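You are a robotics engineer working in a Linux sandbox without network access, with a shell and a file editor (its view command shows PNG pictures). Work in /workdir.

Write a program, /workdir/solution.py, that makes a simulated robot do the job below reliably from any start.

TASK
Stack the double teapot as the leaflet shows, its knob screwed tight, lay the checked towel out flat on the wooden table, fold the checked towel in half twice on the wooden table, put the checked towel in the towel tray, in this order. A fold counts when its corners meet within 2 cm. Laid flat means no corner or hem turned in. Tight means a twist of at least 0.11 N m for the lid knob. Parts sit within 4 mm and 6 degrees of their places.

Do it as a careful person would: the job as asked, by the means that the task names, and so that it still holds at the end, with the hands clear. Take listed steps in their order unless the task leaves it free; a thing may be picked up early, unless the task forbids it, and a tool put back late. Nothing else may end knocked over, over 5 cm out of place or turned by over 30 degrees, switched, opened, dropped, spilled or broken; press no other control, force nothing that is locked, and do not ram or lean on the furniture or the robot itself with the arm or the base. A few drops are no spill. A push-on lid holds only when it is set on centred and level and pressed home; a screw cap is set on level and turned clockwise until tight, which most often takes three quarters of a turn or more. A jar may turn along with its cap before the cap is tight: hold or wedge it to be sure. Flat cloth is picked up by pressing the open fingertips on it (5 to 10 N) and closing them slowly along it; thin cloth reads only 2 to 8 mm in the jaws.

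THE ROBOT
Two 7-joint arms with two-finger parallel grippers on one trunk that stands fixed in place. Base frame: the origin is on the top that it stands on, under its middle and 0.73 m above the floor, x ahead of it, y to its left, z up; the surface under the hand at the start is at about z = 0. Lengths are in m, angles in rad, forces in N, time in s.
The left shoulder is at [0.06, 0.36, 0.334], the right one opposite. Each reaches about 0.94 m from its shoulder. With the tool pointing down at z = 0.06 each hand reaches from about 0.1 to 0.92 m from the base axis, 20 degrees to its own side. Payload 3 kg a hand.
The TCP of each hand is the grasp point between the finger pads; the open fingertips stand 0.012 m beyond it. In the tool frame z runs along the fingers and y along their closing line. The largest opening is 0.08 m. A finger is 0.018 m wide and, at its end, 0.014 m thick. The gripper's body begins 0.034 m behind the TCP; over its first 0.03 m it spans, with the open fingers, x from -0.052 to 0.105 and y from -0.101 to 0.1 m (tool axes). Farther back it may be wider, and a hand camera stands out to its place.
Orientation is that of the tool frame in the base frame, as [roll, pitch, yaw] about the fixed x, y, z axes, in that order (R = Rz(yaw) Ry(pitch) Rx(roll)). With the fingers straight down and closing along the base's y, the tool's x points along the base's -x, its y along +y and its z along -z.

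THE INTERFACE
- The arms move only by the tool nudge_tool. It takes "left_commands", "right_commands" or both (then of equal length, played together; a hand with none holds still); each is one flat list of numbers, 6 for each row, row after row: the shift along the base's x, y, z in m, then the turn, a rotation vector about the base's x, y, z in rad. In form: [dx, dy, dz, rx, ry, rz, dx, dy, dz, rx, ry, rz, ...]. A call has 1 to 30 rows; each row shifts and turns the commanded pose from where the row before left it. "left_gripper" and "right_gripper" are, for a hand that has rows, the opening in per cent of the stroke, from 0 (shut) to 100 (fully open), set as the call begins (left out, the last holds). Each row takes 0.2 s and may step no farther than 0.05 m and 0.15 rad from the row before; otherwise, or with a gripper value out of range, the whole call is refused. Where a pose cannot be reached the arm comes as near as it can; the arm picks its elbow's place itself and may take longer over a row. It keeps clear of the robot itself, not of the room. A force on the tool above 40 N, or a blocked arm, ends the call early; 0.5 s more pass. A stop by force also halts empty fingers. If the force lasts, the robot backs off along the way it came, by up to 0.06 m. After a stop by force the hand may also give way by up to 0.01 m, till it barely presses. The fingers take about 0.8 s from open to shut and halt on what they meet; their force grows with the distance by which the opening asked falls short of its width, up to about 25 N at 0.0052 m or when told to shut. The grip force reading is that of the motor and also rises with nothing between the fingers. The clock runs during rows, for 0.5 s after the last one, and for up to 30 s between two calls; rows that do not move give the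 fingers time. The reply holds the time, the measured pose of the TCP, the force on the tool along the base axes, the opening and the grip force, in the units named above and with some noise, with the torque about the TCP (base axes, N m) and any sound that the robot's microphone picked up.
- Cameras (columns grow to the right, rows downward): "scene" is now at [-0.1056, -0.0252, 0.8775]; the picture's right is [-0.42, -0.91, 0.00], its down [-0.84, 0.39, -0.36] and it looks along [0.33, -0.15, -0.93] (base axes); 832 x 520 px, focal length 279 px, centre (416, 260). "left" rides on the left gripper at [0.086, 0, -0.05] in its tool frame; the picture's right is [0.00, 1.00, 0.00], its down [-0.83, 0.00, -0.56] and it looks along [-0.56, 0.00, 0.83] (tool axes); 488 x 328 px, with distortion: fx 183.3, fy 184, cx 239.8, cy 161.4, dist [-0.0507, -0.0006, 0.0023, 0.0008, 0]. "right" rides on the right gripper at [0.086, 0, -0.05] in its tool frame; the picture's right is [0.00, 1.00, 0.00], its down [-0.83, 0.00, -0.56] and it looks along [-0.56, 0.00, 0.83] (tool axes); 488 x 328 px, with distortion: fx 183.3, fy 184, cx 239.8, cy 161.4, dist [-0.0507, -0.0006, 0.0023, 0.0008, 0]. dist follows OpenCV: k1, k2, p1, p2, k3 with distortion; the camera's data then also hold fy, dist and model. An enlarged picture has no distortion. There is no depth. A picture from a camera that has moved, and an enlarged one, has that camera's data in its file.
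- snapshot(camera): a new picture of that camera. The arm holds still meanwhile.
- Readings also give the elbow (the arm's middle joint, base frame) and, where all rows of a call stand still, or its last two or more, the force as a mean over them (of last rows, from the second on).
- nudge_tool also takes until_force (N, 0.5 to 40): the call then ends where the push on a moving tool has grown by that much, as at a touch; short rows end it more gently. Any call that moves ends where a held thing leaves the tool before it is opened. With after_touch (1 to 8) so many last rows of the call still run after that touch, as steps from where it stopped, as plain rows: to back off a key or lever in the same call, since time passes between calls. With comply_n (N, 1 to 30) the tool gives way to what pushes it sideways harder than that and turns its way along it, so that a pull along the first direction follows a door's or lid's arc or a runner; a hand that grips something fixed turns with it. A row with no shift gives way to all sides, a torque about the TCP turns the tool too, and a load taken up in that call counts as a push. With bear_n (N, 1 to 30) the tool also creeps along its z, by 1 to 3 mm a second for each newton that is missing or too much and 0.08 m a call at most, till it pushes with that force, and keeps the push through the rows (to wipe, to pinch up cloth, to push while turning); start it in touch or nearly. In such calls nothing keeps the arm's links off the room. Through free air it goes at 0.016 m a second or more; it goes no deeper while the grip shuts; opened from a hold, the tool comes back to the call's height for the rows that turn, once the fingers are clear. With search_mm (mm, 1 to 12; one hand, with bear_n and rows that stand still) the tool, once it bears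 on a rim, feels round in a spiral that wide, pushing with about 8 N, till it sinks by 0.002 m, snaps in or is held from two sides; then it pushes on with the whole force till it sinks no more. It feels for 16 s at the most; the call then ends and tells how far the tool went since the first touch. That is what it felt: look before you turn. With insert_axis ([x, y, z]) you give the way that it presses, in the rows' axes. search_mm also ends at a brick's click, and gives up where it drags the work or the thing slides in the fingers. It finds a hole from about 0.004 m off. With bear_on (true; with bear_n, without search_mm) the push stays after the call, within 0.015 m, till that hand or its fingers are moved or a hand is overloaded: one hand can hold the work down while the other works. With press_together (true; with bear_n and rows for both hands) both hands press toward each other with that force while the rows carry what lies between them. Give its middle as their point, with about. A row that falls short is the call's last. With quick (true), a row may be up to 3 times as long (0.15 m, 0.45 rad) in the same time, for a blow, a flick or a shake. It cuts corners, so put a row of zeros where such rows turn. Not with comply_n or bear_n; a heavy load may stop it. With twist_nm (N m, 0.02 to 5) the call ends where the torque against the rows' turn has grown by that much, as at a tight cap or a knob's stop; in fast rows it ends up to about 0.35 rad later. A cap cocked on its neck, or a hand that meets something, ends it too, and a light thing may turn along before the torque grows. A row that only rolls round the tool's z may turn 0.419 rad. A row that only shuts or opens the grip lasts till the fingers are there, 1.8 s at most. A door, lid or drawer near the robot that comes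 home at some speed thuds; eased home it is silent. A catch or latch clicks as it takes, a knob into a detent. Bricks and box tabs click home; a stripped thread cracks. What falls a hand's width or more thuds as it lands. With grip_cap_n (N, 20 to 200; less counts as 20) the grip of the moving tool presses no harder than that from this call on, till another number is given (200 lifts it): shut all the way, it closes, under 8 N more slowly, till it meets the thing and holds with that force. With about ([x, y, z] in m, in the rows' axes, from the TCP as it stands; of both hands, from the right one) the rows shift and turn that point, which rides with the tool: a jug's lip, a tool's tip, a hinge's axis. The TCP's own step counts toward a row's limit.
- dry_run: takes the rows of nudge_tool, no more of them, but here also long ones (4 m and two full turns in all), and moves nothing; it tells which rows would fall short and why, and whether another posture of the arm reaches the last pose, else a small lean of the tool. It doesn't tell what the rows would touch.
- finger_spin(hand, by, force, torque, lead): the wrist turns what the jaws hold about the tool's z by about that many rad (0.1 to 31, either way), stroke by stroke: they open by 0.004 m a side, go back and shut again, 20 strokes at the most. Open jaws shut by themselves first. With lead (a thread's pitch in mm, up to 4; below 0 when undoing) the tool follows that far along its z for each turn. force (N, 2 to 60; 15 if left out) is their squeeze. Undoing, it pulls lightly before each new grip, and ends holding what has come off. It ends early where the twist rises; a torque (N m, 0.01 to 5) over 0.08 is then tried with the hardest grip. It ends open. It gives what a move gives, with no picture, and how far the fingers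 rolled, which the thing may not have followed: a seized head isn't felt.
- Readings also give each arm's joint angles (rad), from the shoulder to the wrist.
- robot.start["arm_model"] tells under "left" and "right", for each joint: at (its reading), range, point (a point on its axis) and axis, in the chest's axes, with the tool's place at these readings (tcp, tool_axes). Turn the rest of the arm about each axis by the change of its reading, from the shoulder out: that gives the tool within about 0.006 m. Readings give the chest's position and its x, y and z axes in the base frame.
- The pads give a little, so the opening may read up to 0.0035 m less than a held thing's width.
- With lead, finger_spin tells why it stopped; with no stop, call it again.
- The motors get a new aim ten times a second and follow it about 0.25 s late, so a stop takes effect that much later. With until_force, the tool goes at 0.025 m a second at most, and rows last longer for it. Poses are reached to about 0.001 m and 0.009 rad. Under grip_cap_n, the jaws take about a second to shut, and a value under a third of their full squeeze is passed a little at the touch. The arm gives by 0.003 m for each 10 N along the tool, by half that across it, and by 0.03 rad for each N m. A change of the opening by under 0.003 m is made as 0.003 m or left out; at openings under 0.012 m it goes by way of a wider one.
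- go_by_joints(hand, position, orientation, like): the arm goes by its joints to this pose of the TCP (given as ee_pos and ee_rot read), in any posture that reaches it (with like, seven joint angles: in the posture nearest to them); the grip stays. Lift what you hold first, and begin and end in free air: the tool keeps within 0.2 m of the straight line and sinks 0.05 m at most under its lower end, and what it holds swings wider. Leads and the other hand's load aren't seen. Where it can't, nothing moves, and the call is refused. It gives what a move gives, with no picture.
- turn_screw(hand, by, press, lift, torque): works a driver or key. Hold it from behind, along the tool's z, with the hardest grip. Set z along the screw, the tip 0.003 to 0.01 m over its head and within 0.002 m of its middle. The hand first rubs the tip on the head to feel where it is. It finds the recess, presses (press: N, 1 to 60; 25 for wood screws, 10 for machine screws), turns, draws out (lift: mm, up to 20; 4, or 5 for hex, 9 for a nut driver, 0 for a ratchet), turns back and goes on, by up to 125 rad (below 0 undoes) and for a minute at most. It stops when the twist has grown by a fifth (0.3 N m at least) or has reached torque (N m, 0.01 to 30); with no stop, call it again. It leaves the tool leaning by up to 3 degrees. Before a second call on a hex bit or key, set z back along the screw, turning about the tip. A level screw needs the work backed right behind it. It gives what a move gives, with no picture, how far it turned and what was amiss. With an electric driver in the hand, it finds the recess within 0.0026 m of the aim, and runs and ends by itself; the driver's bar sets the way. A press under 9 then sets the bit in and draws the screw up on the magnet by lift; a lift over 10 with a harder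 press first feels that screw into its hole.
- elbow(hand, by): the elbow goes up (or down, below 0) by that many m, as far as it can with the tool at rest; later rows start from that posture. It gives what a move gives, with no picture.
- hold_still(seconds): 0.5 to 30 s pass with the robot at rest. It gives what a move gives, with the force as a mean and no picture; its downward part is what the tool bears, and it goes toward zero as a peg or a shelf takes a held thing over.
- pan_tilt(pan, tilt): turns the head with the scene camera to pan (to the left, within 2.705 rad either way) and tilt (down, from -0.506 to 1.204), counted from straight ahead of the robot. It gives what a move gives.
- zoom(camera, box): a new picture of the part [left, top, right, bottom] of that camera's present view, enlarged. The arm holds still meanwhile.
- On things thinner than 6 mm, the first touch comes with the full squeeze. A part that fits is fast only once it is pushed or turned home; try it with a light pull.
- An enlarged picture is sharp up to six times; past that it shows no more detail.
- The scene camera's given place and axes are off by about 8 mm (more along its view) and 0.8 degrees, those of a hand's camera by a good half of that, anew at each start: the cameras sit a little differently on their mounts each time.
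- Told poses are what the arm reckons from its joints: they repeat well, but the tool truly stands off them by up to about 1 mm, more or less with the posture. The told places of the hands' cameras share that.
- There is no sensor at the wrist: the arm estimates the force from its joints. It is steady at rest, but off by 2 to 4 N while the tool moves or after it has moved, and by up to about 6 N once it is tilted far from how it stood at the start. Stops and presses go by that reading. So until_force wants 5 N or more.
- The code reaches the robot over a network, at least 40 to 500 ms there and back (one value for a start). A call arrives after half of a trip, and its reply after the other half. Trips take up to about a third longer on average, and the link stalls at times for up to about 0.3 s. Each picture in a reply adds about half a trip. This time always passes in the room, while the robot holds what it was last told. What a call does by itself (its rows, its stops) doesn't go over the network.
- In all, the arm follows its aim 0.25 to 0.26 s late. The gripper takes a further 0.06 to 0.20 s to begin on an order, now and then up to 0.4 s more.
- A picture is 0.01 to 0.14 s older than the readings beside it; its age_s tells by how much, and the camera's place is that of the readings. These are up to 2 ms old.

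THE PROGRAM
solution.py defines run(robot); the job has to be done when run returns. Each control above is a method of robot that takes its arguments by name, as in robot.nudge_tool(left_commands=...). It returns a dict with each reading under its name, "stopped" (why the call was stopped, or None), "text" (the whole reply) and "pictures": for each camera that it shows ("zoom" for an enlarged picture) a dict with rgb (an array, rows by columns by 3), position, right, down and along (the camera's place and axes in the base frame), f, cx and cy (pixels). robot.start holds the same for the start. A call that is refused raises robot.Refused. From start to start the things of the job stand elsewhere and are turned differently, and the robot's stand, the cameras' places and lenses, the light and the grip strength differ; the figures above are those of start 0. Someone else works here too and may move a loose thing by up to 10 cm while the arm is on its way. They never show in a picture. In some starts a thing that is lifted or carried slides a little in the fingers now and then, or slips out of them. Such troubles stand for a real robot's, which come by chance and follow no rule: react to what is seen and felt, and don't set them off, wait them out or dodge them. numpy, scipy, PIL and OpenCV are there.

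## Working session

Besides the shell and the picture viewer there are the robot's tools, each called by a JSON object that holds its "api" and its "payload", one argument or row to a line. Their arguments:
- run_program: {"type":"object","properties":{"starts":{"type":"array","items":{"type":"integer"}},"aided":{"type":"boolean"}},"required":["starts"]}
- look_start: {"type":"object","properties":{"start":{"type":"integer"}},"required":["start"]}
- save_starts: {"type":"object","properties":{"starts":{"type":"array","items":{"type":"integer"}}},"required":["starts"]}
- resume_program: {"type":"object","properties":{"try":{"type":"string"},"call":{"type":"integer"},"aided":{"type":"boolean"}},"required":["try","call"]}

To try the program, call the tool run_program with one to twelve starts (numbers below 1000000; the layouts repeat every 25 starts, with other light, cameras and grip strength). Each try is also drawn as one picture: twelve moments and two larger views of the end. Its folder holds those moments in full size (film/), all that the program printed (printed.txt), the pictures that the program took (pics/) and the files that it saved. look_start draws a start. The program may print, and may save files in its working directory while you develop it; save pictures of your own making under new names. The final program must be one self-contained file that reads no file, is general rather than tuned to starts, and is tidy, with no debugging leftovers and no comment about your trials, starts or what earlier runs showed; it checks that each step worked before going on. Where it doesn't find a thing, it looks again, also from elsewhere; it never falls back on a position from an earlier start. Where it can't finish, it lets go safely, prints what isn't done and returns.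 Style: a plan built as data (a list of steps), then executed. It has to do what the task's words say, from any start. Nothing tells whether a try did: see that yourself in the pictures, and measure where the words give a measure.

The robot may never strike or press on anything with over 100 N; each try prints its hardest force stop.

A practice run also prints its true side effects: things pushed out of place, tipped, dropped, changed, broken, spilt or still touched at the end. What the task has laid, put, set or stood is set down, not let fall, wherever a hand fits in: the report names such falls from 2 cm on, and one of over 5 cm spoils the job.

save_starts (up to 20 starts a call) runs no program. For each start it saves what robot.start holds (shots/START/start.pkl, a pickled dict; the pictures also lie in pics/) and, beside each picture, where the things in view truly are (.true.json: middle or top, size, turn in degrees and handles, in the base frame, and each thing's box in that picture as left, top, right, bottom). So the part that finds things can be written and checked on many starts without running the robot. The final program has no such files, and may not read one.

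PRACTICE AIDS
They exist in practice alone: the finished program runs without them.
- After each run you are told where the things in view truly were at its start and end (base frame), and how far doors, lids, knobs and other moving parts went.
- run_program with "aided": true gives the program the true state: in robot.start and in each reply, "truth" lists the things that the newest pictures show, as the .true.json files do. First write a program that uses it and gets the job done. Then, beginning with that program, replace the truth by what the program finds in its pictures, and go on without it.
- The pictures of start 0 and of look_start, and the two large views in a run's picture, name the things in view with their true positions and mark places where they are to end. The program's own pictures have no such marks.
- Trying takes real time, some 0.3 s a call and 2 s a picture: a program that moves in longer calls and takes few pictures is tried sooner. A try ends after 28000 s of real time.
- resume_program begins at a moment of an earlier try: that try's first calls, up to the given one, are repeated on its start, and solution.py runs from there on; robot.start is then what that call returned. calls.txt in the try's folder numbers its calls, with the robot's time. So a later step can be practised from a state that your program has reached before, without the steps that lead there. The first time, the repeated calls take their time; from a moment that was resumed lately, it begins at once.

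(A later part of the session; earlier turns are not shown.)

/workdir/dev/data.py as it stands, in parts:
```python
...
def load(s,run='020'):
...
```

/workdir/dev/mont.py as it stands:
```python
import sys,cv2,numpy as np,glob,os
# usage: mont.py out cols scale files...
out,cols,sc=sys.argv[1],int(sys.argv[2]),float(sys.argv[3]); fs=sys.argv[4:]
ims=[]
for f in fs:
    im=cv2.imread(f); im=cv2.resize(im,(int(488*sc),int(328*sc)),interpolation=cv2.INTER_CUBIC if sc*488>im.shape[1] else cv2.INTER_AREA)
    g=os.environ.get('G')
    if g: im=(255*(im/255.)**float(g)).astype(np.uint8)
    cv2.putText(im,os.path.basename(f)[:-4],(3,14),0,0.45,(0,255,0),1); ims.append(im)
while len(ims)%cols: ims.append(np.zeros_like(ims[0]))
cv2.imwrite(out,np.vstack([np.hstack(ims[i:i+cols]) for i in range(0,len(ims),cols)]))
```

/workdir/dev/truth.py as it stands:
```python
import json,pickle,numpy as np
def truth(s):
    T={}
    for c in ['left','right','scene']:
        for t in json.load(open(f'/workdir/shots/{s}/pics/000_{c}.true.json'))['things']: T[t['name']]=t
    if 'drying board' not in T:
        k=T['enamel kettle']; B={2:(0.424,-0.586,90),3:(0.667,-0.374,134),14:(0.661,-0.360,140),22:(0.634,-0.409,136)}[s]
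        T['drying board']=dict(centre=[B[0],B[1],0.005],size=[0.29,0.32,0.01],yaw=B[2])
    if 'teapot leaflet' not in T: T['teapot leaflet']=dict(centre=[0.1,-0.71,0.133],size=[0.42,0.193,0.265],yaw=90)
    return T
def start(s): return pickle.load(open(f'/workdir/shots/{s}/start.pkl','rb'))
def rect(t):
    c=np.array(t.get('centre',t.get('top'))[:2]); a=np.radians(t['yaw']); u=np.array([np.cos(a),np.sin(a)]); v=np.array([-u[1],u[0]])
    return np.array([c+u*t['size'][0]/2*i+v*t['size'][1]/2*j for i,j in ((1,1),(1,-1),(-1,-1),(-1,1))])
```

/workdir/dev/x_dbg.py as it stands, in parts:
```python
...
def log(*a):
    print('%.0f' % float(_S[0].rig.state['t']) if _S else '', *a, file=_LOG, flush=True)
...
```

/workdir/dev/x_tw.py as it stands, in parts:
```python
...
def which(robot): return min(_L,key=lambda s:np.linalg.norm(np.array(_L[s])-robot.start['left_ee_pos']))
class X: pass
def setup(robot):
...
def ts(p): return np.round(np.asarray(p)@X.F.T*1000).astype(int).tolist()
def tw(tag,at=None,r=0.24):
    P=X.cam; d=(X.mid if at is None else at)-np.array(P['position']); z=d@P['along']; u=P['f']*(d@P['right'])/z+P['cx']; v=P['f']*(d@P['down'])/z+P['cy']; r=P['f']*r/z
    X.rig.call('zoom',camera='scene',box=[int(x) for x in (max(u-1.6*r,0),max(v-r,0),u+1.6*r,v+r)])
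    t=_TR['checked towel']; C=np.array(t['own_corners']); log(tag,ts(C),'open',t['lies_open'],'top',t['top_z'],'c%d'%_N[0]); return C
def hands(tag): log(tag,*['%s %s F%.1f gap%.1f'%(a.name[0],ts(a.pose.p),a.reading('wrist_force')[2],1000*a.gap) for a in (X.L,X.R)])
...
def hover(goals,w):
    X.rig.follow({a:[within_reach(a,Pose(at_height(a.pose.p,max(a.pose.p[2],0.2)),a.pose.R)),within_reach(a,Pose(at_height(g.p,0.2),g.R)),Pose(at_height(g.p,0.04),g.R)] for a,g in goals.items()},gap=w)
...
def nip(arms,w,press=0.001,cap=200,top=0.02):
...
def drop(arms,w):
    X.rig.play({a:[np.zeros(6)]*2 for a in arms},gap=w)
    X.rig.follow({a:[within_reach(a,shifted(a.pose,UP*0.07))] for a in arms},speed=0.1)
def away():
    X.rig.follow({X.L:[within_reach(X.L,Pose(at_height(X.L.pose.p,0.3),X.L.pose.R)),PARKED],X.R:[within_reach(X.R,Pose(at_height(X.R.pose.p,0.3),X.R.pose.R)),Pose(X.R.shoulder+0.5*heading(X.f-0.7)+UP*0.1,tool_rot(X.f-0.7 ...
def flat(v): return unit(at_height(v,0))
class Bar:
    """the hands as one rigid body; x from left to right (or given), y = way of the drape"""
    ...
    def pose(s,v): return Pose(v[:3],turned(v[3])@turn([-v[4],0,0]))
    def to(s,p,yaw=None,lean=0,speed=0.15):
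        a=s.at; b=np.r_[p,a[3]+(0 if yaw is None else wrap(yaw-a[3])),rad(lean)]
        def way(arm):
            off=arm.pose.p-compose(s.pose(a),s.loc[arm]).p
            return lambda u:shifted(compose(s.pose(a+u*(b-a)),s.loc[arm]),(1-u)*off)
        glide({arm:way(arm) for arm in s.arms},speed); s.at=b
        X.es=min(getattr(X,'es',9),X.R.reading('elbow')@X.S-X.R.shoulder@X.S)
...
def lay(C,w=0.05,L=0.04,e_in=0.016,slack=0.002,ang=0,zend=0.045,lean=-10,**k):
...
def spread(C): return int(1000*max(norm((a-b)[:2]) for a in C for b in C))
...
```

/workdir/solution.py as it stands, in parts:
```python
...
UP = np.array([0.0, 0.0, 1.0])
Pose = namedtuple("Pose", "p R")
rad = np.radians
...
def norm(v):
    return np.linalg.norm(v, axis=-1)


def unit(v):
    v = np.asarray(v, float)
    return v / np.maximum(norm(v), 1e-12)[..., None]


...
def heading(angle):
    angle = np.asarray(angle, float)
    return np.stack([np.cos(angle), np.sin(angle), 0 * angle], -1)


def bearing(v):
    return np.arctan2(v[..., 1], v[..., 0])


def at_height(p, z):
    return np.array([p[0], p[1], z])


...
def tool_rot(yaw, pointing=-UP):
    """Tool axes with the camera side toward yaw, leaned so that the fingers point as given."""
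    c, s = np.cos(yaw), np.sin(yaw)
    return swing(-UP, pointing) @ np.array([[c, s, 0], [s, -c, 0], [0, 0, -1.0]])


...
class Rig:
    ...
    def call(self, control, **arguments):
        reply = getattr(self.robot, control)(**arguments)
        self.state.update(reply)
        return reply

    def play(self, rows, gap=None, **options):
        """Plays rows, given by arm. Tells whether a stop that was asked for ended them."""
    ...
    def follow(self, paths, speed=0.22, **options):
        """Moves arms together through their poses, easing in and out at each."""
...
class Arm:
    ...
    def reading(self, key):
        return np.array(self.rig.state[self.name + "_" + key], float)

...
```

```bash
cd /workdir; ls runs | tail -30; ./lg 034 200 | head -120; ls runs/034_start1 runs/034_start1/pics; cat shots/0/pics/000_scene.true.json | python -c "
import json,sys
d=json.load(sys.stdin)
for t in (d if isinstance(d,list) else d.get('things',d)):
    if 'towel' in t['name']: print(t)
"
```

```text
026_start25
027_start25
028_start25
029_start27
029_start28
029_start29
029_start32
029_start33
029_start43
030_start0
031_start1
031_start12
031_start20
031_start7
032_start1
032_start12
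032_start24
032_start9
033_start1
033_start17
033_start21
033_start3
033_start4
033_start7
034_start1
034_start17
034_start21
034_start22
034_start3
034_start7
-- 034_start1
0 start [[506, 294, 1], [233, 256, 1], [402, 134, 13], [556, 10, 2]] open 0.6 top 0.034 c2
19   pinch l z13.9 F3.5 gap 2.4>2.4 r z14.8 F4.7 gap 3.2>3.2
29 hang [[236, -25, 381], [252, -59, 18], [536, -59, 18], [520, -26, 378]] open 0.13 top 0.393 c12
46 flat [[233, 401, 1], [253, 8, 1], [543, 11, 1], [523, 403, 1]] open 1.0 top 0.009 c19
46 sides [290, 392, 289, 392]
46 shear -2.5
64   pinch l z14.2 F3.7 gap 3.2>3.2 r z14.8 F3.8 gap 2.8>2.8
68 hang [[229, 147, 19], [243, 144, 22], [533, 148, 20], [522, 153, 24]] open 0.08 top 0.218 c28
80 fold1 [[228, 185, 3], [243, 186, 6], [535, 183, 1], [521, 187, 2]] open 0.52 top 0.018 c34
80 ERR1 [[-15, -1, -3], [-14, 4, 1]]
98   pinch l z15.9 F2.9 gap 3.2>3.2 r z17.3 F4.0 gap 10.5>10.5
104 hang [[456, 202, 1], [439, 192, 31], [468, 184, 29], [464, 197, 30]] open 0.08 top 0.17 c45
118 fold2 [[436, 200, 1], [397, 192, 1], [418, 179, 2], [411, 193, 3]] open 0.29 top 0.029 c51
118 ERR2 40
-- 034_start17
0 start [[467, 315, 1], [192, 309, 1], [344, 169, 13], [483, 28, 2]] open 0.59 top 0.033 c2
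14    call 7 in row 1 (right hand): the force on the tool passed its limit at 40 N (t [] [0.3605, -0.3009, 0.0143]
14   SPIKE in row 1 (right hand): the force
16   pinch l z14.1 F2.7 gap 2.6>2.6 r z14.3 F2.6 gap 2.6>2.6
27 hang [[188, -27, 380], [202, -60, 21], [485, -55, 17], [472, -27, 378]] open 0.13 top 0.394 c13
44 flat [[183, 400, 1], [204, 8, 1], [496, 8, 1], [476, 395, 2]] open 1.0 top 0.015 c20
44 sides [292, 392, 292, 387]
44 shear -3.4
63   pinch l z14.3 F3.4 gap 3.1>3.1 r z14.6 F2.7 gap 2.4>2.4
67 hang [[179, 144, 20], [192, 146, 23], [484, 144, 19], [472, 146, 24]] open 0.07 top 0.218 c29
80 fold1 [[180, 187, 3], [192, 187, 5], [486, 182, 1], [474, 194, 1]] open 0.52 top 0.026 c35
80 ERR1 [[-13, 0, -2], [-13, 11, 0]]
99   pinch l z15.7 F4.9 gap 3.8>3.4 r z16.9 F15.1 gap 11.0>10.8
105 hang [[296, 274, 14], [378, 190, 32], [413, 195, 18], [397, 287, 10]] open 0.16 top 0.176 c46
119 fold2 [[293, 262, 1], [350, 190, 1], [375, 187, 1], [397, 302, 7]] open 0.32 top 0.042 c52
119 ERR2 121
-- 034_start21
0 start [[433, 375, 1], [159, 371, 1], [312, 230, 13], [449, 88, 2]] open 0.59 top 0.034 c2
15    call 7 in row 1 (right hand): the force on the tool passed its limit at 40 N (t [] [0.3803, -0.2327, 0.0141]
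15   SPIKE in row 1 (right hand): the force
17   pinch l z13.8 F2.8 gap 2.4>2.4 r z14.1 F3.1 gap 2.8>2.8
28 hang [[187, -26, 380], [199, -69, 22], [483, -66, 21], [472, -28, 379]] open 0.15 top 0.393 c13
44 flat [[184, 403, 1], [203, 9, 1], [494, 13, 1], [477, 400, 1]] open 1.0 top 0.011 c20
44 sides [292, 394, 290, 387]
44 shear -2.6
64   pinch l z13.9 F3.4 gap 2.8>2.8 r z21.5 F2.1 gap 2.1>2.1
68 hang [[180, 155, 19], [191, 154, 23], [482, 146, 20], [474, 148, 25]] open 0.09 top 0.218 c31
80 fold1 [[184, 187, 1], [190, 186, 3], [483, 186, 12], [477, 203, 11]] open 0.51 top 0.027 c37
80 ERR1 [[-6, 1, -2], [-6, 17, -1]]
99   pinch l z15.7 F2.0 gap 3.5>2.4 r z16.8 F2.4 gap 5.9>3.8
105 hang [[401, 192, 17], [388, 192, 35], [421, 168, 51], [421, 213, 18]] open 0.1 top 0.175 c48
119 fold2 [[366, 195, 1], [335, 192, 1], [351, 170, 1], [374, 210, 6]] open 0.3 top 0.032 c54
119 ERR2 46
-- 034_start22
0 start [[507, 252, 1], [234, 216, 1], [403, 93, 13], [555, -32, 2]] open 0.6 top 0.034 c2
13    call 7 in row 1 (right hand): the force on the tool passed its limit at 40 N (t [] [0.3675, -0.3931, 0.0143]
13   SPIKE in row 1 (right hand): the force
16   pinch l z14.3 F2.6 gap 2.4>2.4 r z14.4 F2.6 gap 0.9>0.9
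16 END missed
-- 034_start3
0 start [[464, 332, 1], [190, 300, 1], [355, 175, 12], [507, 47, 2]] open 0.6 top 0.034 c2
18   pinch l z14.1 F1.1 gap 2.7>2.7 r z14.1 F4.3 gap 2.7>2.7
29 hang [[243, -25, 381], [254, -43, 21], [538, -37, 18], [527, -26, 379]] open 0.1 top 0.394 c12
47 flat [[239, 402, 1], [260, 9, 1], [549, 11, 1], [531, 401, 1]] open 1.0 top 0.015 c19
47 sides [292, 392, 289, 390]
47 shear -2.7
66   pinch l z14.2 F1.3 gap 3.1>3.1 r z14.2 F3.6 gap 2.7>2.7
71 hang [[234, 152, 19], [247, 136, 24], [537, 134, 21], [528, 151, 25]] open 0.1 top 0.219 c28
85 fold1 [[235, 185, 3], [248, 186, 4], [540, 185, 1], [528, 193, 2]] open 0.51 top 0.017 c34
85 ERR1 [[-13, -1, -1], [-11, 8, 1]]
106   pinch l z15.7 F4.0 gap 2.7>2.7 r z16.4 F2.4 gap 6.2>6.2
112 hang [[455, 191, 14], [446, 194, 32], [477, 204, 7], [473, 211, 14]] open 0.09 top 0.17 c45
128 fold2 [[427, 187, 1], [399, 191, 1], [443, 196, 2], [431, 204, 3]] open 0.28 top 0.033 c51
128 ERR2 44
-- 034_start7
0 start [[429, 373, 1], [161, 356, 14], [314, 221, 13], [456, 86, 2]] open 0.6 top 0.034 c2
16   pinch l z14.2 F2.8 gap 2.3>2.3 r z13.5 F2.8 gap 2.3>2.3
27 hang [[189, -26, 380], [203, -59, 20], [486, -57, 20], [473, -28, 379]] open 0.13 top 0.393 c12
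44 flat [[185, 398, 1], [206, 6, 1], [496, 11, 1], [477, 400, 1]] open 1.0 top 0.01 c19
44 sides [292, 392, 289, 389]
44 shear -2.3
62   pinch l z14.5 F4.3 gap 2.9>2.9 r z13.3 F2.6 gap 2.6>2.6
66 hang [[179, 151, 18], [191, 148, 23], [481, 147, 21], [473, 156, 25]] open 0.07 top 0.218 c28
79 fold1 [[180, 186, 2], [191, 185, 4], [482, 184, 1], [474, 196, 1]] open 0.52 top 0.017 c34
79 ERR1 [[-11, 1, -2], [-8, 12, 0]]
98   pinch l z16.0 F3.7 gap 3.1>3.1 r z15.5 F3.0 gap 9.6>9.6
104 hang [[284, 297, 7], [384, 192, 32], [414, 187, 22], [407, 262, 8]] open 0.16 top 0.171 c45
119 fold2 [[282, 295, 2], [347, 194, 1], [371, 186, 1], [413, 272, 9]] open 0.32 top 0.042 c51
119 ERR2 140
runs/034_start1:
calls.txt
film
film.png
log.txt
pics
printed.txt
solution.py

runs/034_start1/pics:
000_left.json
000_left.png
000_right.json
000_right.png
000_scene.json
000_scene.png
001_scene.json
001_scene.png
002_zoom.json
002_zoom.png
016_zoom.json
016_zoom.png
026_zoom.json
026_zoom.png
038_zoom.json
038_zoom.png
046_zoom.json
046_zoom.png
057_zoom.json
057_zoom.png
061_zoom.json
061_zoom.png
069_zoom.json
069_zoom.png
{'name': 'checked towel', 'centre': [0.356, -0.076, 0.01], 'corners': [[0.54, -0.034, 0.001], [0.327, 0.11, 0.005], [0.247, -0.182, 0.005], [0.387, -0.279, 0.002]], 'top_z': 0.033, 'own_corners': [[0.54, -0.034, 0.001], [0.321, 0.109, 0.019], [0.355, -0.083, 0.014], [0.387, -0.279, 0.002]], 'lies_open': 0.59, 'box': [320, 198, 419, 272]}
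{'name': 'towel tray', 'top': [0.182, 0.142, 0.004], 'size': [0.199, 0.264], 'yaw': 123.0}
```

```bash
cd /workdir; G=0.7 python dev/mont.py pics/m0.png 4 0.55 runs/034_start1/pics/0{02,26,46,57,61,69}_zoom.png runs/034_start3/pics/0{46,61,69}_zoom.png runs/034_start21/pics/0{49,64,72}_zoom.png 2>&1 | tail -2; ls runs/034_start21/pics runs/034_start3/pics | grep png
```

```text
                                                                                                         ^^^^^^^^
AttributeError: 'NoneType' object has no attribute 'shape'
000_left.png
000_right.png
000_scene.png
001_scene.png
002_zoom.png
017_zoom.png
027_zoom.png
042_zoom.png
050_zoom.png
061_zoom.png
065_zoom.png
073_zoom.png
000_left.png
000_right.png
000_scene.png
001_scene.png
002_zoom.png
016_zoom.png
026_zoom.png
039_zoom.png
047_zoom.png
058_zoom.png
062_zoom.png
070_zoom.png
```

```bash
cd /workdir; G=0.7 python dev/mont.py pics/m0.png 3 0.65 runs/034_start1/pics/0{02,26,46,57,61,69}_zoom.png runs/034_start3/pics/0{47,62,70}_zoom.png 2>&1 | tail -2
```

```text
(no output)
```

View /workdir/pics/m0.png

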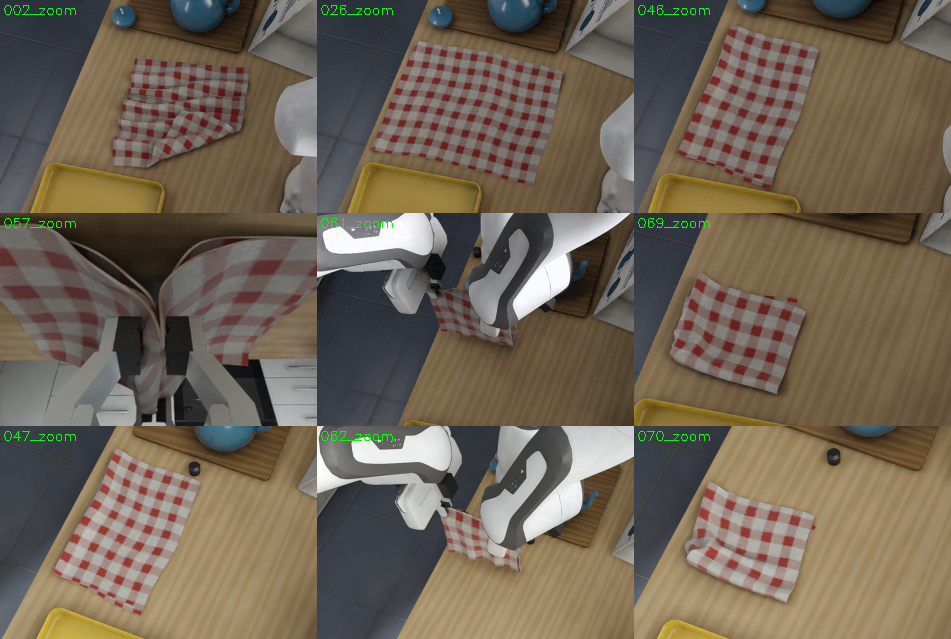

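```bash
cd /workdir
cat > dev/x_z.py <<'E'
def truth(): return np.array(_TR['checked towel']['own_corners'])
def take_edge(A,B,n,w=0.05,L=0.04,ins=(0.016,0.016),lean=0,top=0.02,**k):
    e=flat(B-A); G={}
    for a,c,sg,i in ((X.L,A,1,ins[0]),(X.R,B,-1,ins[1])):
        G[a]=Pose(at_height(c+n*(L-w/2)+sg*e*i,0),tool_rot(bearing(-sg*e),unit(-UP+np.tan(rad(lean))*sg*e)))
    hover(G,w); nip([X.L,X.R],w,top=top,**k)
def zfold(bar,y,free_at,hang,half,targets,late=0.015,ahead=0.035,zend=0.045,lean=-10,tag='z',ins=(0.016,0.016),shove=0.01):
    """y: hem side = way of the last move; free_at: where the bottom edge is to land"""
    sg=np.sign(np.cross(heading(bar.at[3]),y)[2]); yaw=bar.at[3]; free_at=at_height(free_at,0)
    bar.to(free_at+y*0.01+UP*(hang+0.02),speed=0.12); tw(tag+' hang',bar.at[:3]-UP*hang/2)
    bar.to(free_at-y*(half+late)+UP*(hang-half-late),speed=0.10)
    bar.to(free_at-y*(ahead+0.06)+UP*(zend+0.05),lean=0.5*lean*sg,speed=0.08); C=tw(tag+' half',r=0.2)
    want=targets(C); R=bar.pose(np.r_[0,0,0,yaw,rad(lean)*sg]).R
    e=flat(bar.arms[1].pose.p-bar.arms[0].pose.p); P={a:at_height(c-y*ahead+s*e*i,zend) for a,c,s,i in zip(bar.arms,want,(1,-1),ins) if c is not None}
    for a,b in (bar.arms,bar.arms[::-1]):
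        if a not in P: P[a]=P[b]+a.pose.p-b.pose.p
    log('  span',int(1000*norm(bar.arms[1].pose.p-bar.arms[0].pose.p)),int(1000*norm(P[bar.arms[0]]-P[bar.arms[1]])))
    X.rig.follow({a:[Pose(P[a],R@bar.loc[a].R)] for a in bar.arms},speed=0.06); tw(tag+' at',r=0.2); hands('  ')
    for a in bar.arms: X.rig.call('zoom',camera=a.name,box=[90,100,390,301])
    X.rig.play({a:[np.r_[y*shove,0,0,0]]*2+[np.zeros(6)] for a in bar.arms},gap=0.07)
    drop(bar.arms,0.07); away(); return tw(tag,r=0.2)
def zfold1(C,**k):
    take_edge(C[0],C[3],flat(C[1]+C[2]-C[0]-C[3])); bar=Bar([X.L,X.R],slack=0.002); t=X.t=min((X.t0+X.t1)/2+0.02,X.t1-0.17)
    bar.to(X.T*t+X.S*(X.edge-0.12)+UP*0.25,bearing(X.T))
    C=zfold(bar,X.S,X.T*t+X.S*(X.edge-0.02),0.375,0.2,lambda C:(C[1],C[2]),tag='f1',**k); log('ERR1',[ts(C[i]-C[j]) for i,j in ((0,1),(3,2))]); return C
def zfold2(C,w=0.05,L=0.04,ins=(0.016,0.016),press=0.001,**k):
    A=(C[0]+C[1])/2; e=flat(C[2]+C[3]-C[0]-C[1]); B=A+np.cross(e,UP)*0.195
    take_edge(A,B,e,w=w,L=L,ins=ins,lean=12,top=0.022,press=press); bar=Bar([X.L,X.R]); s=bar.at[:3]@X.S
    bar.to(bar.at[:3]+X.T*0.05+UP*0.15,bearing(-X.S))
    C=zfold(bar,-X.T,X.T*(X.t-0.08)+X.S*(s-0.03),0.275,0.15,lambda C:((C[2]+C[3])/2,None),tag='f2',ins=ins,**k); log('ERR2',spread(C)); return C
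def pull(C,by=0.012):
    d=flat(C[3]-C[1]); G={X.L:Pose(at_height(C[1]+d*0.025,0),tool_rot(bearing(d)+np.pi/2)),X.R:Pose(at_height(C[3]-d*0.025,0),tool_rot(bearing(d)-np.pi/2))}
    hover(G,0.05); nip([X.L,X.R],0.05)
    for i in range(7):
        X.rig.play({X.L:[np.r_[-d*0.003,0,0,0]]+[np.zeros(6)]*3,X.R:[np.r_[d*0.003,0,0,0]]+[np.zeros(6)]*3}); f=X.R.reading('wrist_force')@d; log('  pull',int(1000*norm(X.L.pose.p-X.R.pose.p)),'%.1f %.1f'%(f,X.L.reading('wrist_force')@d),X.L.gap,X.R.gap)
        if f<-8: break
    tw('taut'); drop([X.L,X.R],0.05); away(); C=tw('pulled'); log('diag',int(1000*norm(C[0]-C[2])),int(1000*norm(C[1]-C[3]))); return C
E
cat > dev/x_e.py <<'E'
def run(robot):
  try:
    setup(robot); s=which(robot); C=tw('start')
    C=lay(C)
    if s==17: pull(C); return
    C=zfold1(C)
    C=zfold2(C,**{1:dict(),3:dict(w=0.06,L=0.045),7:dict(w=0.06,L=0.035),21:dict(ins=(0.024,0.016),press=0.002)}[s])
  except (Trouble,SystemExit) as t: log('END',t)
E
./mk dev/x_dbg.py dev/x_tw.py dev/x_z.py dev/x_e.py; python -c "import ast;ast.parse(open('solution.py').read())"
```

```text
(no output)
```

{"api": "run_program", "payload": {
  "starts": [1,3,7,17,21],
  "aided": true
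}}

```text
start 1: the program ran to its end; ended at 103 s after 47 calls; force stops 1, the hardest at 40 N; side effects: check towel is still touched; picture: runs/035_start1/film.png
truly, at the start (base frame, m): enamel kettle middle [0.594, -0.351, 0.06], turned 45.0 degrees; enamel teapot middle [0.713, -0.506, 0.05], turned -25.0 degrees; tea strainer middle [0.798, -0.398, 0.038], turned -105.0 degrees; teapot lid middle [0.673, -0.174, 0.03], turned -22.0 degrees; knob collar middle [0.882, -0.442, 0.004], turned 75.0 degrees; lid knob middle [0.779, -0.221, 0.01], turned 25.0 degrees; checked towel middle [0.381, -0.181, 0.01], its own corners [[0.566, -0.15, 0.001], [0.346, 0.016, 0.001], [0.379, -0.189, 0.013], [0.4, -0.386, 0.002]], 60% lying open; wooden table top [0.301, -0.286, 0.0], turned 135.0 degrees; towel tray top [0.246, 0.097, 0.004], turned 139.0 degrees; teapot leaflet middle [0.485, -0.632, 0.133], turned 126.0 degrees; drying board middle [0.658, -0.375, 0.005], turned 135.0 degrees
truly, at the end (base frame, m): enamel kettle middle [0.594, -0.351, 0.06], turned 45.0 degrees; enamel teapot middle [0.713, -0.506, 0.05], turned -25.0 degrees; tea strainer middle [0.798, -0.398, 0.038], turned -105.0 degrees; teapot lid middle [0.673, -0.174, 0.03], turned -22.0 degrees; knob collar middle [0.882, -0.442, 0.004], turned 75.0 degrees; lid knob middle [0.779, -0.221, 0.01], turned 25.0 degrees; checked towel middle [0.526, -0.059, 0.005], its own corners [[0.496, 0.067, 0.027], [0.485, 0.092, 0.001], [0.666, -0.115, 0.001], [0.665, -0.12, 0.008]], 47% lying open; wooden table top [0.301, -0.286, 0.0], turned 135.0 degrees; towel tray top [0.246, 0.097, 0.004], turned 139.0 degrees; towel tray middle [0.246, 0.097, 0.015], turned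 139.0 degrees; drying board middle [0.658, -0.375, 0.005], turned 135.0 degrees

start 3: the program ran to its end; ended at 113 s after 47 calls; force stops 1, the hardest at 40 N; side effects: check towel is still touched; picture: runs/035_start3/film.png
truly, at the start (base frame, m): enamel kettle middle [0.605, -0.349, 0.06], turned 44.0 degrees; enamel teapot middle [0.751, -0.553, 0.04], turned -140.0 degrees; tea strainer middle [0.862, -0.429, 0.028], turned 155.0 degrees; teapot lid middle [0.804, -0.262, 0.026], turned -2.0 degrees; knob collar middle [0.852, -0.325, 0.011], turned -171.0 degrees; lid knob middle [0.54, -0.245, 0.01], turned -37.0 degrees; checked towel middle [0.377, -0.12, 0.01], its own corners [[0.563, -0.093, 0.001], [0.346, 0.078, 0.001], [0.375, -0.127, 0.012], [0.392, -0.325, 0.002]], 60% lying open; wooden table top [0.301, -0.286, 0.0], turned 135.0 degrees; towel tray top [0.204, 0.082, 0.004], turned 136.0 degrees; teapot leaflet middle [0.462, -0.656, 0.133], turned 127.0 degrees
truly, at the end (base frame, m): enamel kettle middle [0.605, -0.349, 0.06], turned 44.0 degrees; enamel teapot middle [0.751, -0.553, 0.04], turned -140.0 degrees; tea strainer middle [0.862, -0.429, 0.028], turned 155.0 degrees; teapot lid middle [0.804, -0.262, 0.026], turned -2.0 degrees; knob collar middle [0.852, -0.325, 0.011], turned -171.0 degrees; lid knob middle [0.542, -0.247, 0.01], turned -36.0 degrees; checked towel middle [0.522, -0.063, 0.005], its own corners [[0.481, 0.056, 0.021], [0.476, 0.088, 0.015], [0.663, -0.119, 0.001], [0.661, -0.118, 0.007]], 47% lying open; wooden table top [0.301, -0.286, 0.0], turned 135.0 degrees; towel tray top [0.204, 0.082, 0.004], turned 136.0 degrees; towel tray middle [0.204, 0.082, 0.015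], turned 136.0 degrees; drying board middle [0.669, -0.374, 0.005], turned 134.0 degrees

start 7: the program ran to its end; ended at 130 s after 61 calls; force stops 0; side effects: none; picture: runs/035_start7/film.png
truly, at the start (base frame, m): enamel kettle middle [0.559, -0.315, 0.06], turned 45.0 degrees; enamel teapot middle [0.687, -0.496, 0.048], turned -45.0 degrees; tea strainer middle [0.789, -0.452, 0.028], turned -60.0 degrees; teapot lid middle [0.733, -0.237, 0.03], turned 41.0 degrees; knob collar middle [0.534, -0.108, 0.004], turned -45.0 degrees; lid knob middle [0.559, -0.172, 0.01], turned 62.0 degrees; checked towel middle [0.38, -0.057, 0.01], its own corners [[0.567, -0.04, 0.001], [0.365, 0.138, 0.014], [0.378, -0.066, 0.013], [0.383, -0.262, 0.002]], 60% lying open; wooden table top [0.265, -0.251, 0.0], turned 135.0 degrees; towel tray top [0.191, 0.112, 0.004], turned 135.0 degrees; teapot leaflet middle [0.475, -0.657, 0.133], turned 127.0 degrees; drying board middle [0.622, -0.339, 0.005], turned 135.0 degrees
truly, at the end (base frame, m): enamel kettle middle [0.559, -0.315, 0.06], turned 45.0 degrees; enamel teapot middle [0.687, -0.496, 0.048], turned -45.0 degrees; tea strainer middle [0.789, -0.452, 0.028], turned -60.0 degrees; teapot lid middle [0.733, -0.237, 0.03], turned 41.0 degrees; knob collar middle [0.534, -0.108, 0.004], turned -45.0 degrees; lid knob middle [0.559, -0.172, 0.01], turned 62.0 degrees; checked towel middle [0.482, -0.018, 0.008], its own corners [[0.513, 0.078, 0.019], [0.505, 0.075, 0.004], [0.493, 0.123, -0.005], [0.493, 0.066, 0.002]], 29% lying open; wooden table top [0.265, -0.251, 0.0], turned 135.0 degrees; towel tray top [0.191, 0.112, 0.004], turned 135.0 degrees; drying board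 middle [0.622, -0.339, 0.005], turned 135.0 degrees

start 17: the program ran to its end; ended at 84 s after 38 calls; force stops 1, the hardest at 40 N; side effects: none; picture: runs/035_start17/film.png
truly, at the start (base frame, m): enamel kettle middle [0.559, -0.315, 0.06], turned 45.0 degrees; enamel teapot middle [0.643, -0.446, 0.05], turned 45.0 degrees; tea strainer middle [0.81, -0.436, 0.028], turned 46.0 degrees; teapot lid middle [0.711, -0.206, 0.03], turned -113.0 degrees; knob collar middle [0.843, -0.371, 0.004], turned -67.0 degrees; lid knob middle [0.615, -0.077, 0.01], turned 43.0 degrees; checked towel middle [0.365, -0.117, 0.01], its own corners [[0.553, -0.107, 0.001], [0.354, 0.083, 0.001], [0.363, -0.124, 0.013], [0.361, -0.322, 0.002]], 59% lying open; wooden table top [0.265, -0.251, 0.0], turned 135.0 degrees; towel tray top [0.168, 0.143, 0.004], turned 126.0 degrees; teapot leaflet middle [0.456, -0.652, 0.133], turned 125.0 degrees; drying board middle [0.622, -0.339, 0.005], turned 135.0 degrees
truly, at the end (base frame, m): enamel kettle middle [0.559, -0.315, 0.06], turned 45.0 degrees; enamel teapot middle [0.643, -0.446, 0.05], turned 45.0 degrees; tea strainer middle [0.81, -0.436, 0.028], turned 46.0 degrees; teapot lid middle [0.711, -0.206, 0.03], turned -113.0 degrees; knob collar middle [0.843, -0.371, 0.004], turned -67.0 degrees; lid knob middle [0.625, -0.076, 0.01], turned 40.0 degrees; checked towel middle [0.367, -0.103, 0.001], its own corners [[0.395, 0.128, 0.001], [0.133, -0.145, 0.001], [0.351, -0.319, 0.001], [0.601, -0.059, 0.003]], 90% lying open; wooden table top [0.265, -0.251, 0.0], turned 135.0 degrees; towel tray top [0.168, 0.143, 0.004], turned 126.0 degrees; drying board middle [0.622,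 -0.339, 0.005], turned 135.0 degrees

start 21: the program ran to its end; ended at 101 s after 47 calls; force stops 1, the hardest at 40 N; side effects: check towel is still touched; picture: runs/035_start21/film.png
truly, at the start (base frame, m): enamel kettle middle [0.558, -0.316, 0.06], turned 45.0 degrees; enamel teapot middle [0.764, -0.47, 0.04], turned 134.0 degrees; tea strainer middle [0.76, -0.289, 0.038], turned -24.0 degrees; teapot lid middle [0.846, -0.388, 0.02], turned 162.0 degrees; knob collar middle [0.508, -0.179, 0.004], turned 68.0 degrees; lid knob middle [0.67, -0.122, 0.01], turned -30.0 degrees; checked towel middle [0.385, -0.05, 0.01], its own corners [[0.572, -0.041, 0.001], [0.375, 0.15, 0.001], [0.383, -0.058, 0.013], [0.38, -0.255, 0.002]], 59% lying open; wooden table top [0.265, -0.251, 0.0], turned 135.0 degrees; towel tray top [0.165, 0.153, 0.004], turned 145.0 degrees; drying board middle [0.622, -0.339, 0.005], turned 135.0 degrees; teapot leaflet middle [0.444, -0.641, 0.133], turned 148.0 degrees
truly, at the end (base frame, m): enamel kettle middle [0.558, -0.316, 0.06], turned 45.0 degrees; enamel teapot middle [0.764, -0.47, 0.04], turned 134.0 degrees; tea strainer middle [0.76, -0.289, 0.038], turned -24.0 degrees; teapot lid middle [0.846, -0.388, 0.02], turned 162.0 degrees; knob collar middle [0.508, -0.179, 0.004], turned 68.0 degrees; lid knob middle [0.67, -0.122, 0.01], turned -30.0 degrees; checked towel middle [0.487, -0.02, 0.005], its own corners [[0.445, 0.114, 0.04], [0.425, 0.122, 0.002], [0.63, -0.071, 0.001], [0.63, -0.068, 0.006]], 47% lying open; wooden table top [0.265, -0.251, 0.0], turned 135.0 degrees; towel tray top [0.165, 0.153, 0.004], turned 145.0 degrees; towel tray middle [0.165, 0.153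, 0.015], turned 145.0 degrees; drying board middle [0.622, -0.339, 0.005], turned 135.0 degrees
```

```bash
cd /workdir; ./lg 035 170 | grep -v -e ' start ' -e '^[0-9]* hang' -e sides -e SPIKE -e 'call [0-9]* in row'; ls runs/035_start7/pics | grep zoom.png | tr '\n' ' '
```

```text
-- 035_start1
19   pinch l z14.0 F3.9 gap 2.4>2.4 r z14.8 F4.9 gap 2.8>2.8
46 flat [[232, 402, 1], [253, 11, 1], [544, 13, 1], [523, 402, 1]] open 1.0 top 0.011 c19
62   pinch l z14.2 F3.7 gap 2.4>2.4 r z15.1 F2.6 gap 2.4>2.4
68 f1 hang [[270, 396, 381], [288, 407, 18], [576, 409, 20], [559, 396, 382]] open 0.11 top 0.398 c28
75 f1 half [[269, 293, 81], [291, 391, 1], [573, 379, 1], [559, 293, 81]] open 0.51 top 0.097 c31
75   span 259 250
77 f1 at [[289, 360, 33], [291, 391, 1], [573, 379, 1], [569, 346, 31]] open 0.5 top 0.049 c33
77    l [306, 357, 45] F1.3 gap2.4 r [556, 344, 45] F2.9 gap2.4
87 f1 [[286, 398, 10], [291, 391, 1], [573, 379, 1], [573, 373, 19]] open 0.5 top 0.025 c40
87 ERR1 [[-4, 7, 9], [0, -6, 18]]
103   pinch l z16.0 F3.0 gap 3.5>3.5 r z14.5 F3.4 gap 0.0>0.0
103 END missed
-- 035_start17
16   pinch l z14.1 F3.0 gap 2.6>2.6 r z14.4 F3.9 gap 2.6>2.6
45 flat [[183, 395, 1], [205, 8, 1], [496, 8, 1], [474, 397, 1]] open 0.99 top 0.013 c20
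64   pinch l z14.2 F2.6 gap 3.6>3.4 r z14.3 F2.7 gap 2.9>2.9
66   pull 426 -2.5 2.4 0.0034 0.0029
67   pull 432 -4.0 3.0 0.0034 0.0029
69   pull 437 -3.9 4.4 0.0036 0.0029
70   pull 443 -5.3 5.4 0.0036 0.0029
72   pull 448 -5.4 6.8 0.0038 0.0029
73   pull 453 -6.9 7.5 0.0041 0.0029
75   pull 458 -8.4 9.3 0.0043 0.0031
75 taut [[208, 366, 1], [212, 13, 7], [474, 48, 1], [472, 398, 4]] open 0.8 top 0.03 c34
84 pulled [[189, 370, 1], [197, -8, 1], [474, 23, 1], [467, 383, 3]] open 0.9 top 0.019 c38
84 diag 449 475
-- 035_start21
19   pinch l z13.6 F2.5 gap 2.4>2.4 r z14.2 F0.5 gap 2.8>2.8
46 flat [[185, 402, 1], [203, 8, 1], [494, 11, 1], [477, 398, 1]] open 1.0 top 0.011 c19
61   pinch l z14.0 F2.0 gap 2.4>2.4 r z14.2 F2.9 gap 2.4>2.4
66 f1 hang [[206, 396, 383], [221, 406, 19], [508, 401, 18], [498, 396, 381]] open 0.1 top 0.399 c28
73 f1 half [[208, 293, 82], [223, 395, 1], [511, 391, 1], [498, 293, 82]] open 0.53 top 0.098 c31
73   span 259 256
75 f1 at [[222, 363, 32], [223, 395, 1], [511, 391, 1], [509, 359, 32]] open 0.49 top 0.048 c33
75    l [239, 360, 45] F0.2 gap2.4 r [495, 356, 44] F-0.3 gap2.4
85 f1 [[221, 396, 12], [223, 395, 1], [512, 390, 1], [509, 386, 8]] open 0.49 top 0.026 c40
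85 ERR1 [[-2, 1, 11], [-3, -4, 7]]
101   pinch l z15.8 F5.2 gap 3.2>3.2 r z13.9 F6.2 gap 0.0>0.0
101 END missed
-- 035_start3
22   pinch l z14.0 F1.0 gap 2.7>2.7 r z13.7 F4.1 gap 6.2>2.7
50 flat [[238, 401, 1], [258, 11, 1], [548, 12, 1], [530, 403, 1]] open 1.0 top 0.015 c19
67   pinch l z14.1 F3.0 gap 2.3>2.3 r z13.9 F3.0 gap 2.7>2.7
73 f1 hang [[268, 397, 382], [287, 369, 20], [571, 353, 22], [557, 396, 383]] open 0.11 top 0.4 c28
80 f1 half [[267, 293, 82], [289, 383, 1], [568, 374, 1], [557, 293, 83]] open 0.51 top 0.1 c31
80   span 259 246
84 f1 at [[291, 350, 32], [289, 383, 1], [568, 374, 1], [567, 342, 33]] open 0.49 top 0.049 c33
84    l [306, 347, 45] F0.6 gap2.3 r [551, 339, 45] F-0.5 gap2.7
96 f1 [[284, 387, 8], [289, 383, 1], [568, 374, 1], [571, 370, 7]] open 0.49 top 0.019 c40
96 ERR1 [[-6, 4, 7], [3, -4, 6]]
113   pinch l z16.2 F0.5 gap 3.1>3.1 r z13.6 F1.5 gap 0.0>0.0
113 END missed
-- 035_start7
16   pinch l z14.2 F4.0 gap 2.3>2.3 r z13.1 F4.9 gap 2.3>2.3
44 flat [[185, 401, 1], [204, 11, 1], [495, 14, 1], [477, 403, 1]] open 1.0 top 0.01 c19
61   pinch l z14.0 F3.3 gap 2.3>2.3 r z13.2 F3.0 gap 2.3>2.3
66 f1 hang [[220, 397, 381], [240, 381, 17], [526, 372, 22], [508, 395, 383]] open 0.1 top 0.399 c28
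73 f1 half [[220, 292, 83], [242, 395, 1], [526, 393, 1], [509, 293, 82]] open 0.54 top 0.098 c31
73   span 256 252
76 f1 at [[240, 362, 34], [242, 395, 1], [527, 394, 1], [525, 361, 34]] open 0.49 top 0.05 c33
76    l [257, 359, 46] F1.3 gap2.3 r [510, 357, 45] F0.5 gap2.3
87 f1 [[239, 399, 15], [242, 396, 1], [528, 395, 1], [530, 383, 5]] open 0.49 top 0.029 c40
87 ERR1 [[-3, 3, 14], [2, -12, 4]]
106   pinch l z16.3 F2.9 gap 3.4>3.1 r z12.8 F4.0 gap 1.3>1.3
111 f2 hang [[274, 373, 305], [254, 367, 289], [263, 419, 22], [296, 383, 29]] open 0.09 top 0.305 c49
116 f2 half [[380, 373, 105], [361, 368, 86], [282, 429, 0], [317, 387, 1]] open 0.32 top 0.105 c52
116   span 162 162
119 f2 at [[335, 416, 54], [315, 412, 35], [266, 436, -5], [305, 395, 2]] open 0.29 top 0.054 c54
119    l [335, 392, 45] F1.4 gap3.1 r [334, 230, 44] F0.2 gap1.3
130 f2 [[308, 418, 19], [304, 410, 4], [262, 436, -5], [302, 395, 2]] open 0.29 top 0.04 c61
130 ERR2 56
002_zoom.png 016_zoom.png 026_zoom.png 038_zoom.png 042_zoom.png 045_zoom.png 046_zoom.png 047_zoom.png 053_zoom.png 065_zoom.png 069_zoom.png 071_zoom.png 072_zoom.png 073_zoom.png 080_zoom.png 
```

```bash
cd /workdir; G=0.7 python dev/mont.py pics/m0.png 4 0.6 runs/035_start7/pics/0{42,46,47,53,69,72,73,80}_zoom.png $(ls runs/035_start1/pics/*zoom.png | tail -1) $(ls runs/035_start3/pics/*zoom.png | tail -1) $(ls runs/035_start21/pics/*zoom.png | tail -1)  $(ls runs/035_start17/pics/*zoom.png | tail -1) 2>&1 | tail -2
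```

```text
(no output)
```

View /workdir/pics/m0.png

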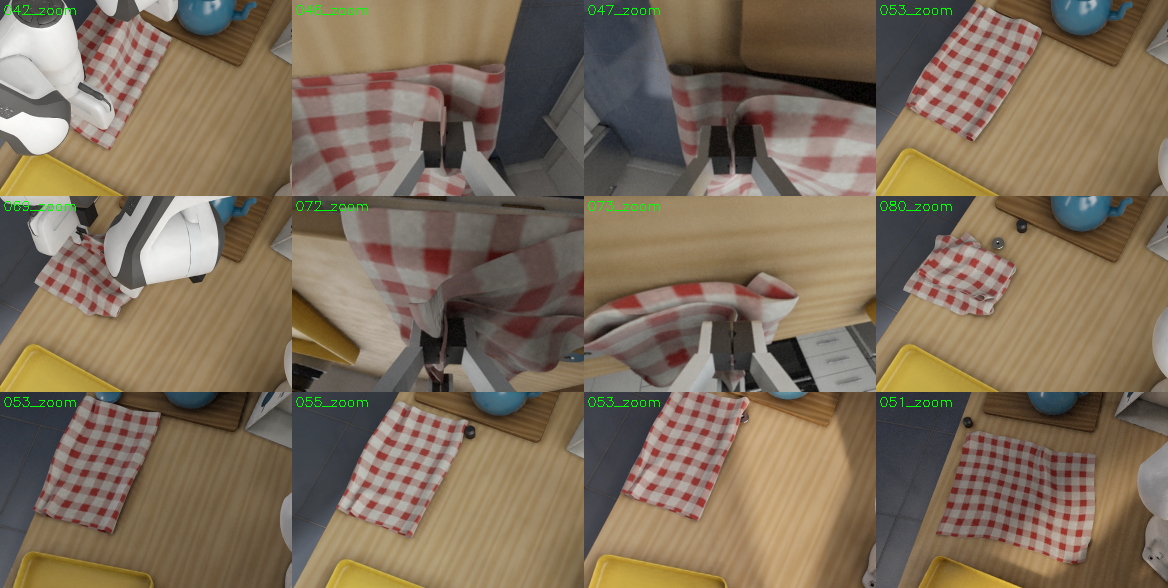

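```bash
cd /workdir
cat dev/data.py dev/lib.py dev/draw.py; cat dev/x_gather.py | head -40
```

```text
import json,glob,cv2,numpy as np,sys
sys.path[:0]=['/workdir','/workdir/dev']
from truth import truth
def pic(f):
    P=json.load(open(f[:-4]+'.json')); P['rgb']=cv2.imread(f)[:,:,::-1].copy(); return P
def load(s,run='020'):
    fs=sorted(glob.glob(f'/workdir/runs/{run}_start{s}/pics/*_zoom.png')); P=[pic(f) for f in fs]
    D=dict(wide=P[0],tiles=P[1:5],all=P[5],towel=P[-2],tray=P[-1]); rest=P[6:-2]
    if len(rest)==17: D['leaflet']=rest[0]; rest=rest[1:]
    assert len(rest)==16,len(rest)
    D['cal']=rest[:6]
    for i,n in enumerate(('teapot','strainer','lid','knob','collar')): D[n]=rest[6+2*i:8+2*i]
    T=truth(s%25); D['T']={k:T[v] for k,v in dict(kettle='enamel kettle',teapot='enamel teapot',strainer='tea strainer',lid='teapot lid',knob='lid knob',collar='knob collar',board='drying board',tray='towel tray',table='wooden table',towel='checked towel',leaflet='teapot leaflet').items() if v in T}
    return D
def mont(ims,cols,out='/workdir/pics/m0.png',sc=1,g=1):
    ims=[cv2.resize(i,None,fx=sc,fy=sc,interpolation=cv2.INTER_AREA if sc<1 else cv2.INTER_CUBIC) for i in ims]
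    H=max(i.shape[0] for i in ims); W=max(i.shape[1] for i in ims)
    ims=[cv2.copyMakeBorder(i if i.ndim==3 else np.dstack([i]*3),0,H-i.shape[0],0,W-i.shape[1],cv2.BORDER_CONSTANT) for i in ims]
    while len(ims)%cols: ims.append(0*ims[0])
    M=np.vstack([np.hstack(ims[i:i+cols]) for i in range(0,len(ims),cols)])
    cv2.imwrite(out,(255*(M/255.)**g).astype(np.uint8)[:,:,::-1])
import glob,sys
sys.path[:0]=['/workdir/dev']
for _f in sorted(glob.glob('/workdir/src/[a-y]_*.py')): exec(compile(open(_f).read(),_f,'exec'),globals())
from data import load,mont,pic
np.set_printoptions(precision=4,suppress=True,linewidth=170)
from lib import *
import pickle,time
M=pickle.load(open('/workdir/dev/mounts.pkl','rb'))
KINDS=dict(kettle=KETTLE,teapot=TEAPOT,lid=LID,strainer=STRAINER,collar=COLLAR,knob=KNOB)
def bright(v): return (255*(np.clip(v.rgb,0,255)/255)**0.6).astype(np.uint8)
def dots(im,px,col=(0,255,0),r=14):
    for q in np.clip(px,-99,2000): cv2.circle(im,tuple((q*16).round().astype(int)),r,col,-1,cv2.LINE_AA,4)
    return im
def overlay(v,kind,pose,im=None,col=(0,255,0)):
    im=bright(v) if im is None else im
    return dots(im,v.project(carry(pose,contour(kind.edges,pose,v)[0])),col)
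def err(kind,pose,t):
    P=carry(pose,kind.solid if kind.name not in('kettle','teapot') else kind.edges[2][1]); 
    c=carry(pose,kind.centre); d=c-np.array(t['centre'])
    if kind.limbs: d+=heading(rad(t['yaw']))*(0.003 if kind is TEAPOT else 0.0017)
    return d*1000
import pickle
def ball(c,r): return np.asarray(c)+r*np.vstack([np.eye(3),-np.eye(3),unit(np.array(list(itertools.product((1,-1),repeat=3))))])
def run(robot):
    rig=Rig(robot); R,L=rig.right,rig.left; T={}; data=[]
    def note():
        for t in rig.state.get('truth') or []: T[t['name']]=t
    def shot(tag,pts):
        P=zoom(R,pts); note(); data.append((tag,R.pose,P,{t['name']:t for t in rig.state.get('truth') or []}))
    note()
    wide=Pose(R.shoulder*[1,1,0]+0.5*heading(rad(15))+0.47*UP,tool_rot(rad(205),unit(-UP-0.2*heading(rad(15)))))
    park=Pose(np.array([0.46,0.36,0.38]),tool_rot(rad(180)))
    rig.follow({R:[Pose(at_height(R.pose.p,0.42),R.pose.R),wide],L:[Pose(at_height(L.pose.p,0.38),L.pose.R),park]})
    P=rig.call('zoom',camera='right',box=[0,0,488,328])['pictures']['zoom']; note(); data.append(('wide',R.pose,P,dict(T)))
    K=np.array(T['enamel kettle']['centre']); sy=rad(T['wooden table']['yaw']-90); s=heading(sy); t=heading(sy-np.pi/2)
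    C=at_height(K+0.05*t+0.07*s,0)
    top=Pose(C+0.44*UP-0.03*s,tool_rot(sy+np.pi,unit(-UP-0.2*s)))
    while not R.reaches(top): top=shifted(top,-0.01*heading(R.azimuth(top.p)))
    R.go(top)
    for a in (-1,1):
        for b in (-1,1):
            c=C+0.17*a*t+0.11*b*s; shot('tile',[c+0.185*i*t+0.125*j*s for i in(1,-1) for j in (1,-1)])
    shot('all',[C+0.4*i*t+0.26*j*s for i in(1,-1) for j in (1,-1)])
    if 'teapot leaflet' in T:
        c=np.array(T['teapot leaflet']['centre']); shot('leaflet',[c+0.22*i*t+j for i in (1,-1) for j in (0.1*s-0.13*UP,0.13*UP)])
    K=np.array(T['enamel kettle']['centre']); az=R.azimuth(K)
    for yaw,z,fw,side in ((225,0.30,0.06,0),(135,0.20,0.0,0.03),(90,0.27,0.03,-0.03),(225,0.17,0.0,-0.02),(315,0.22,0.04,0.02),(360,0.2,-0.01,0)):
        Rr=tool_rot(az+rad(yaw)); R.go(Pose(at_height(K,z)-fw*Rr[:,0]+side*Rr[:,1],Rr)); shot('cal',ball(at_height(K,0.11),0.052))
    R.go(Pose(at_height(K,0.2),tool_rot(az+rad(200))))
    for n,r in (('enamel teapot',0.075),('tea strainer',0.05),('teapot lid',0.045),('lid knob',0.03),('knob collar',0.03)):
        if n not in T: print('no',n); continue
        for side in (1,-1):
            X=np.array(T[n]['centre']); Rr=tool_rot(R.azimuth(X)+np.pi+0.3*side); p=Pose(at_height(X,0.165)-0.03*Rr[:,0]-0.055*side*Rr[:,1],Rr)
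            while not R.reaches(p): p=shifted(p,-0.01*heading(R.azimuth(p.p)))
            R.go(p); shot(n,ball(X,r))
    X=np.array(T['checked towel']['centre']); R.go(Pose(at_height(R.pose.p,0.25),R.pose.R),Pose(at_height(X,0.42)+0.02*s,tool_rot(sy+np.pi,unit(-UP-0.2*s))))
    shot('towel',[X+0.24*i*t+0.22*j*s for i in(1,-1) for j in (1,-1)])
    X=np.array(T['towel tray'].get('centre',T['towel tray'].get('top'))); shot('tray',ball(X,0.17))
    P=rig.call('snapshot',camera='scene')['pictures']['scene']; note(); data.append(('scene',R.pose,P,dict(T)))
    R.set_gap(0); print(R.reading('finger_force'))
    pickle.dump(data,open('data.pkl','wb'))
```

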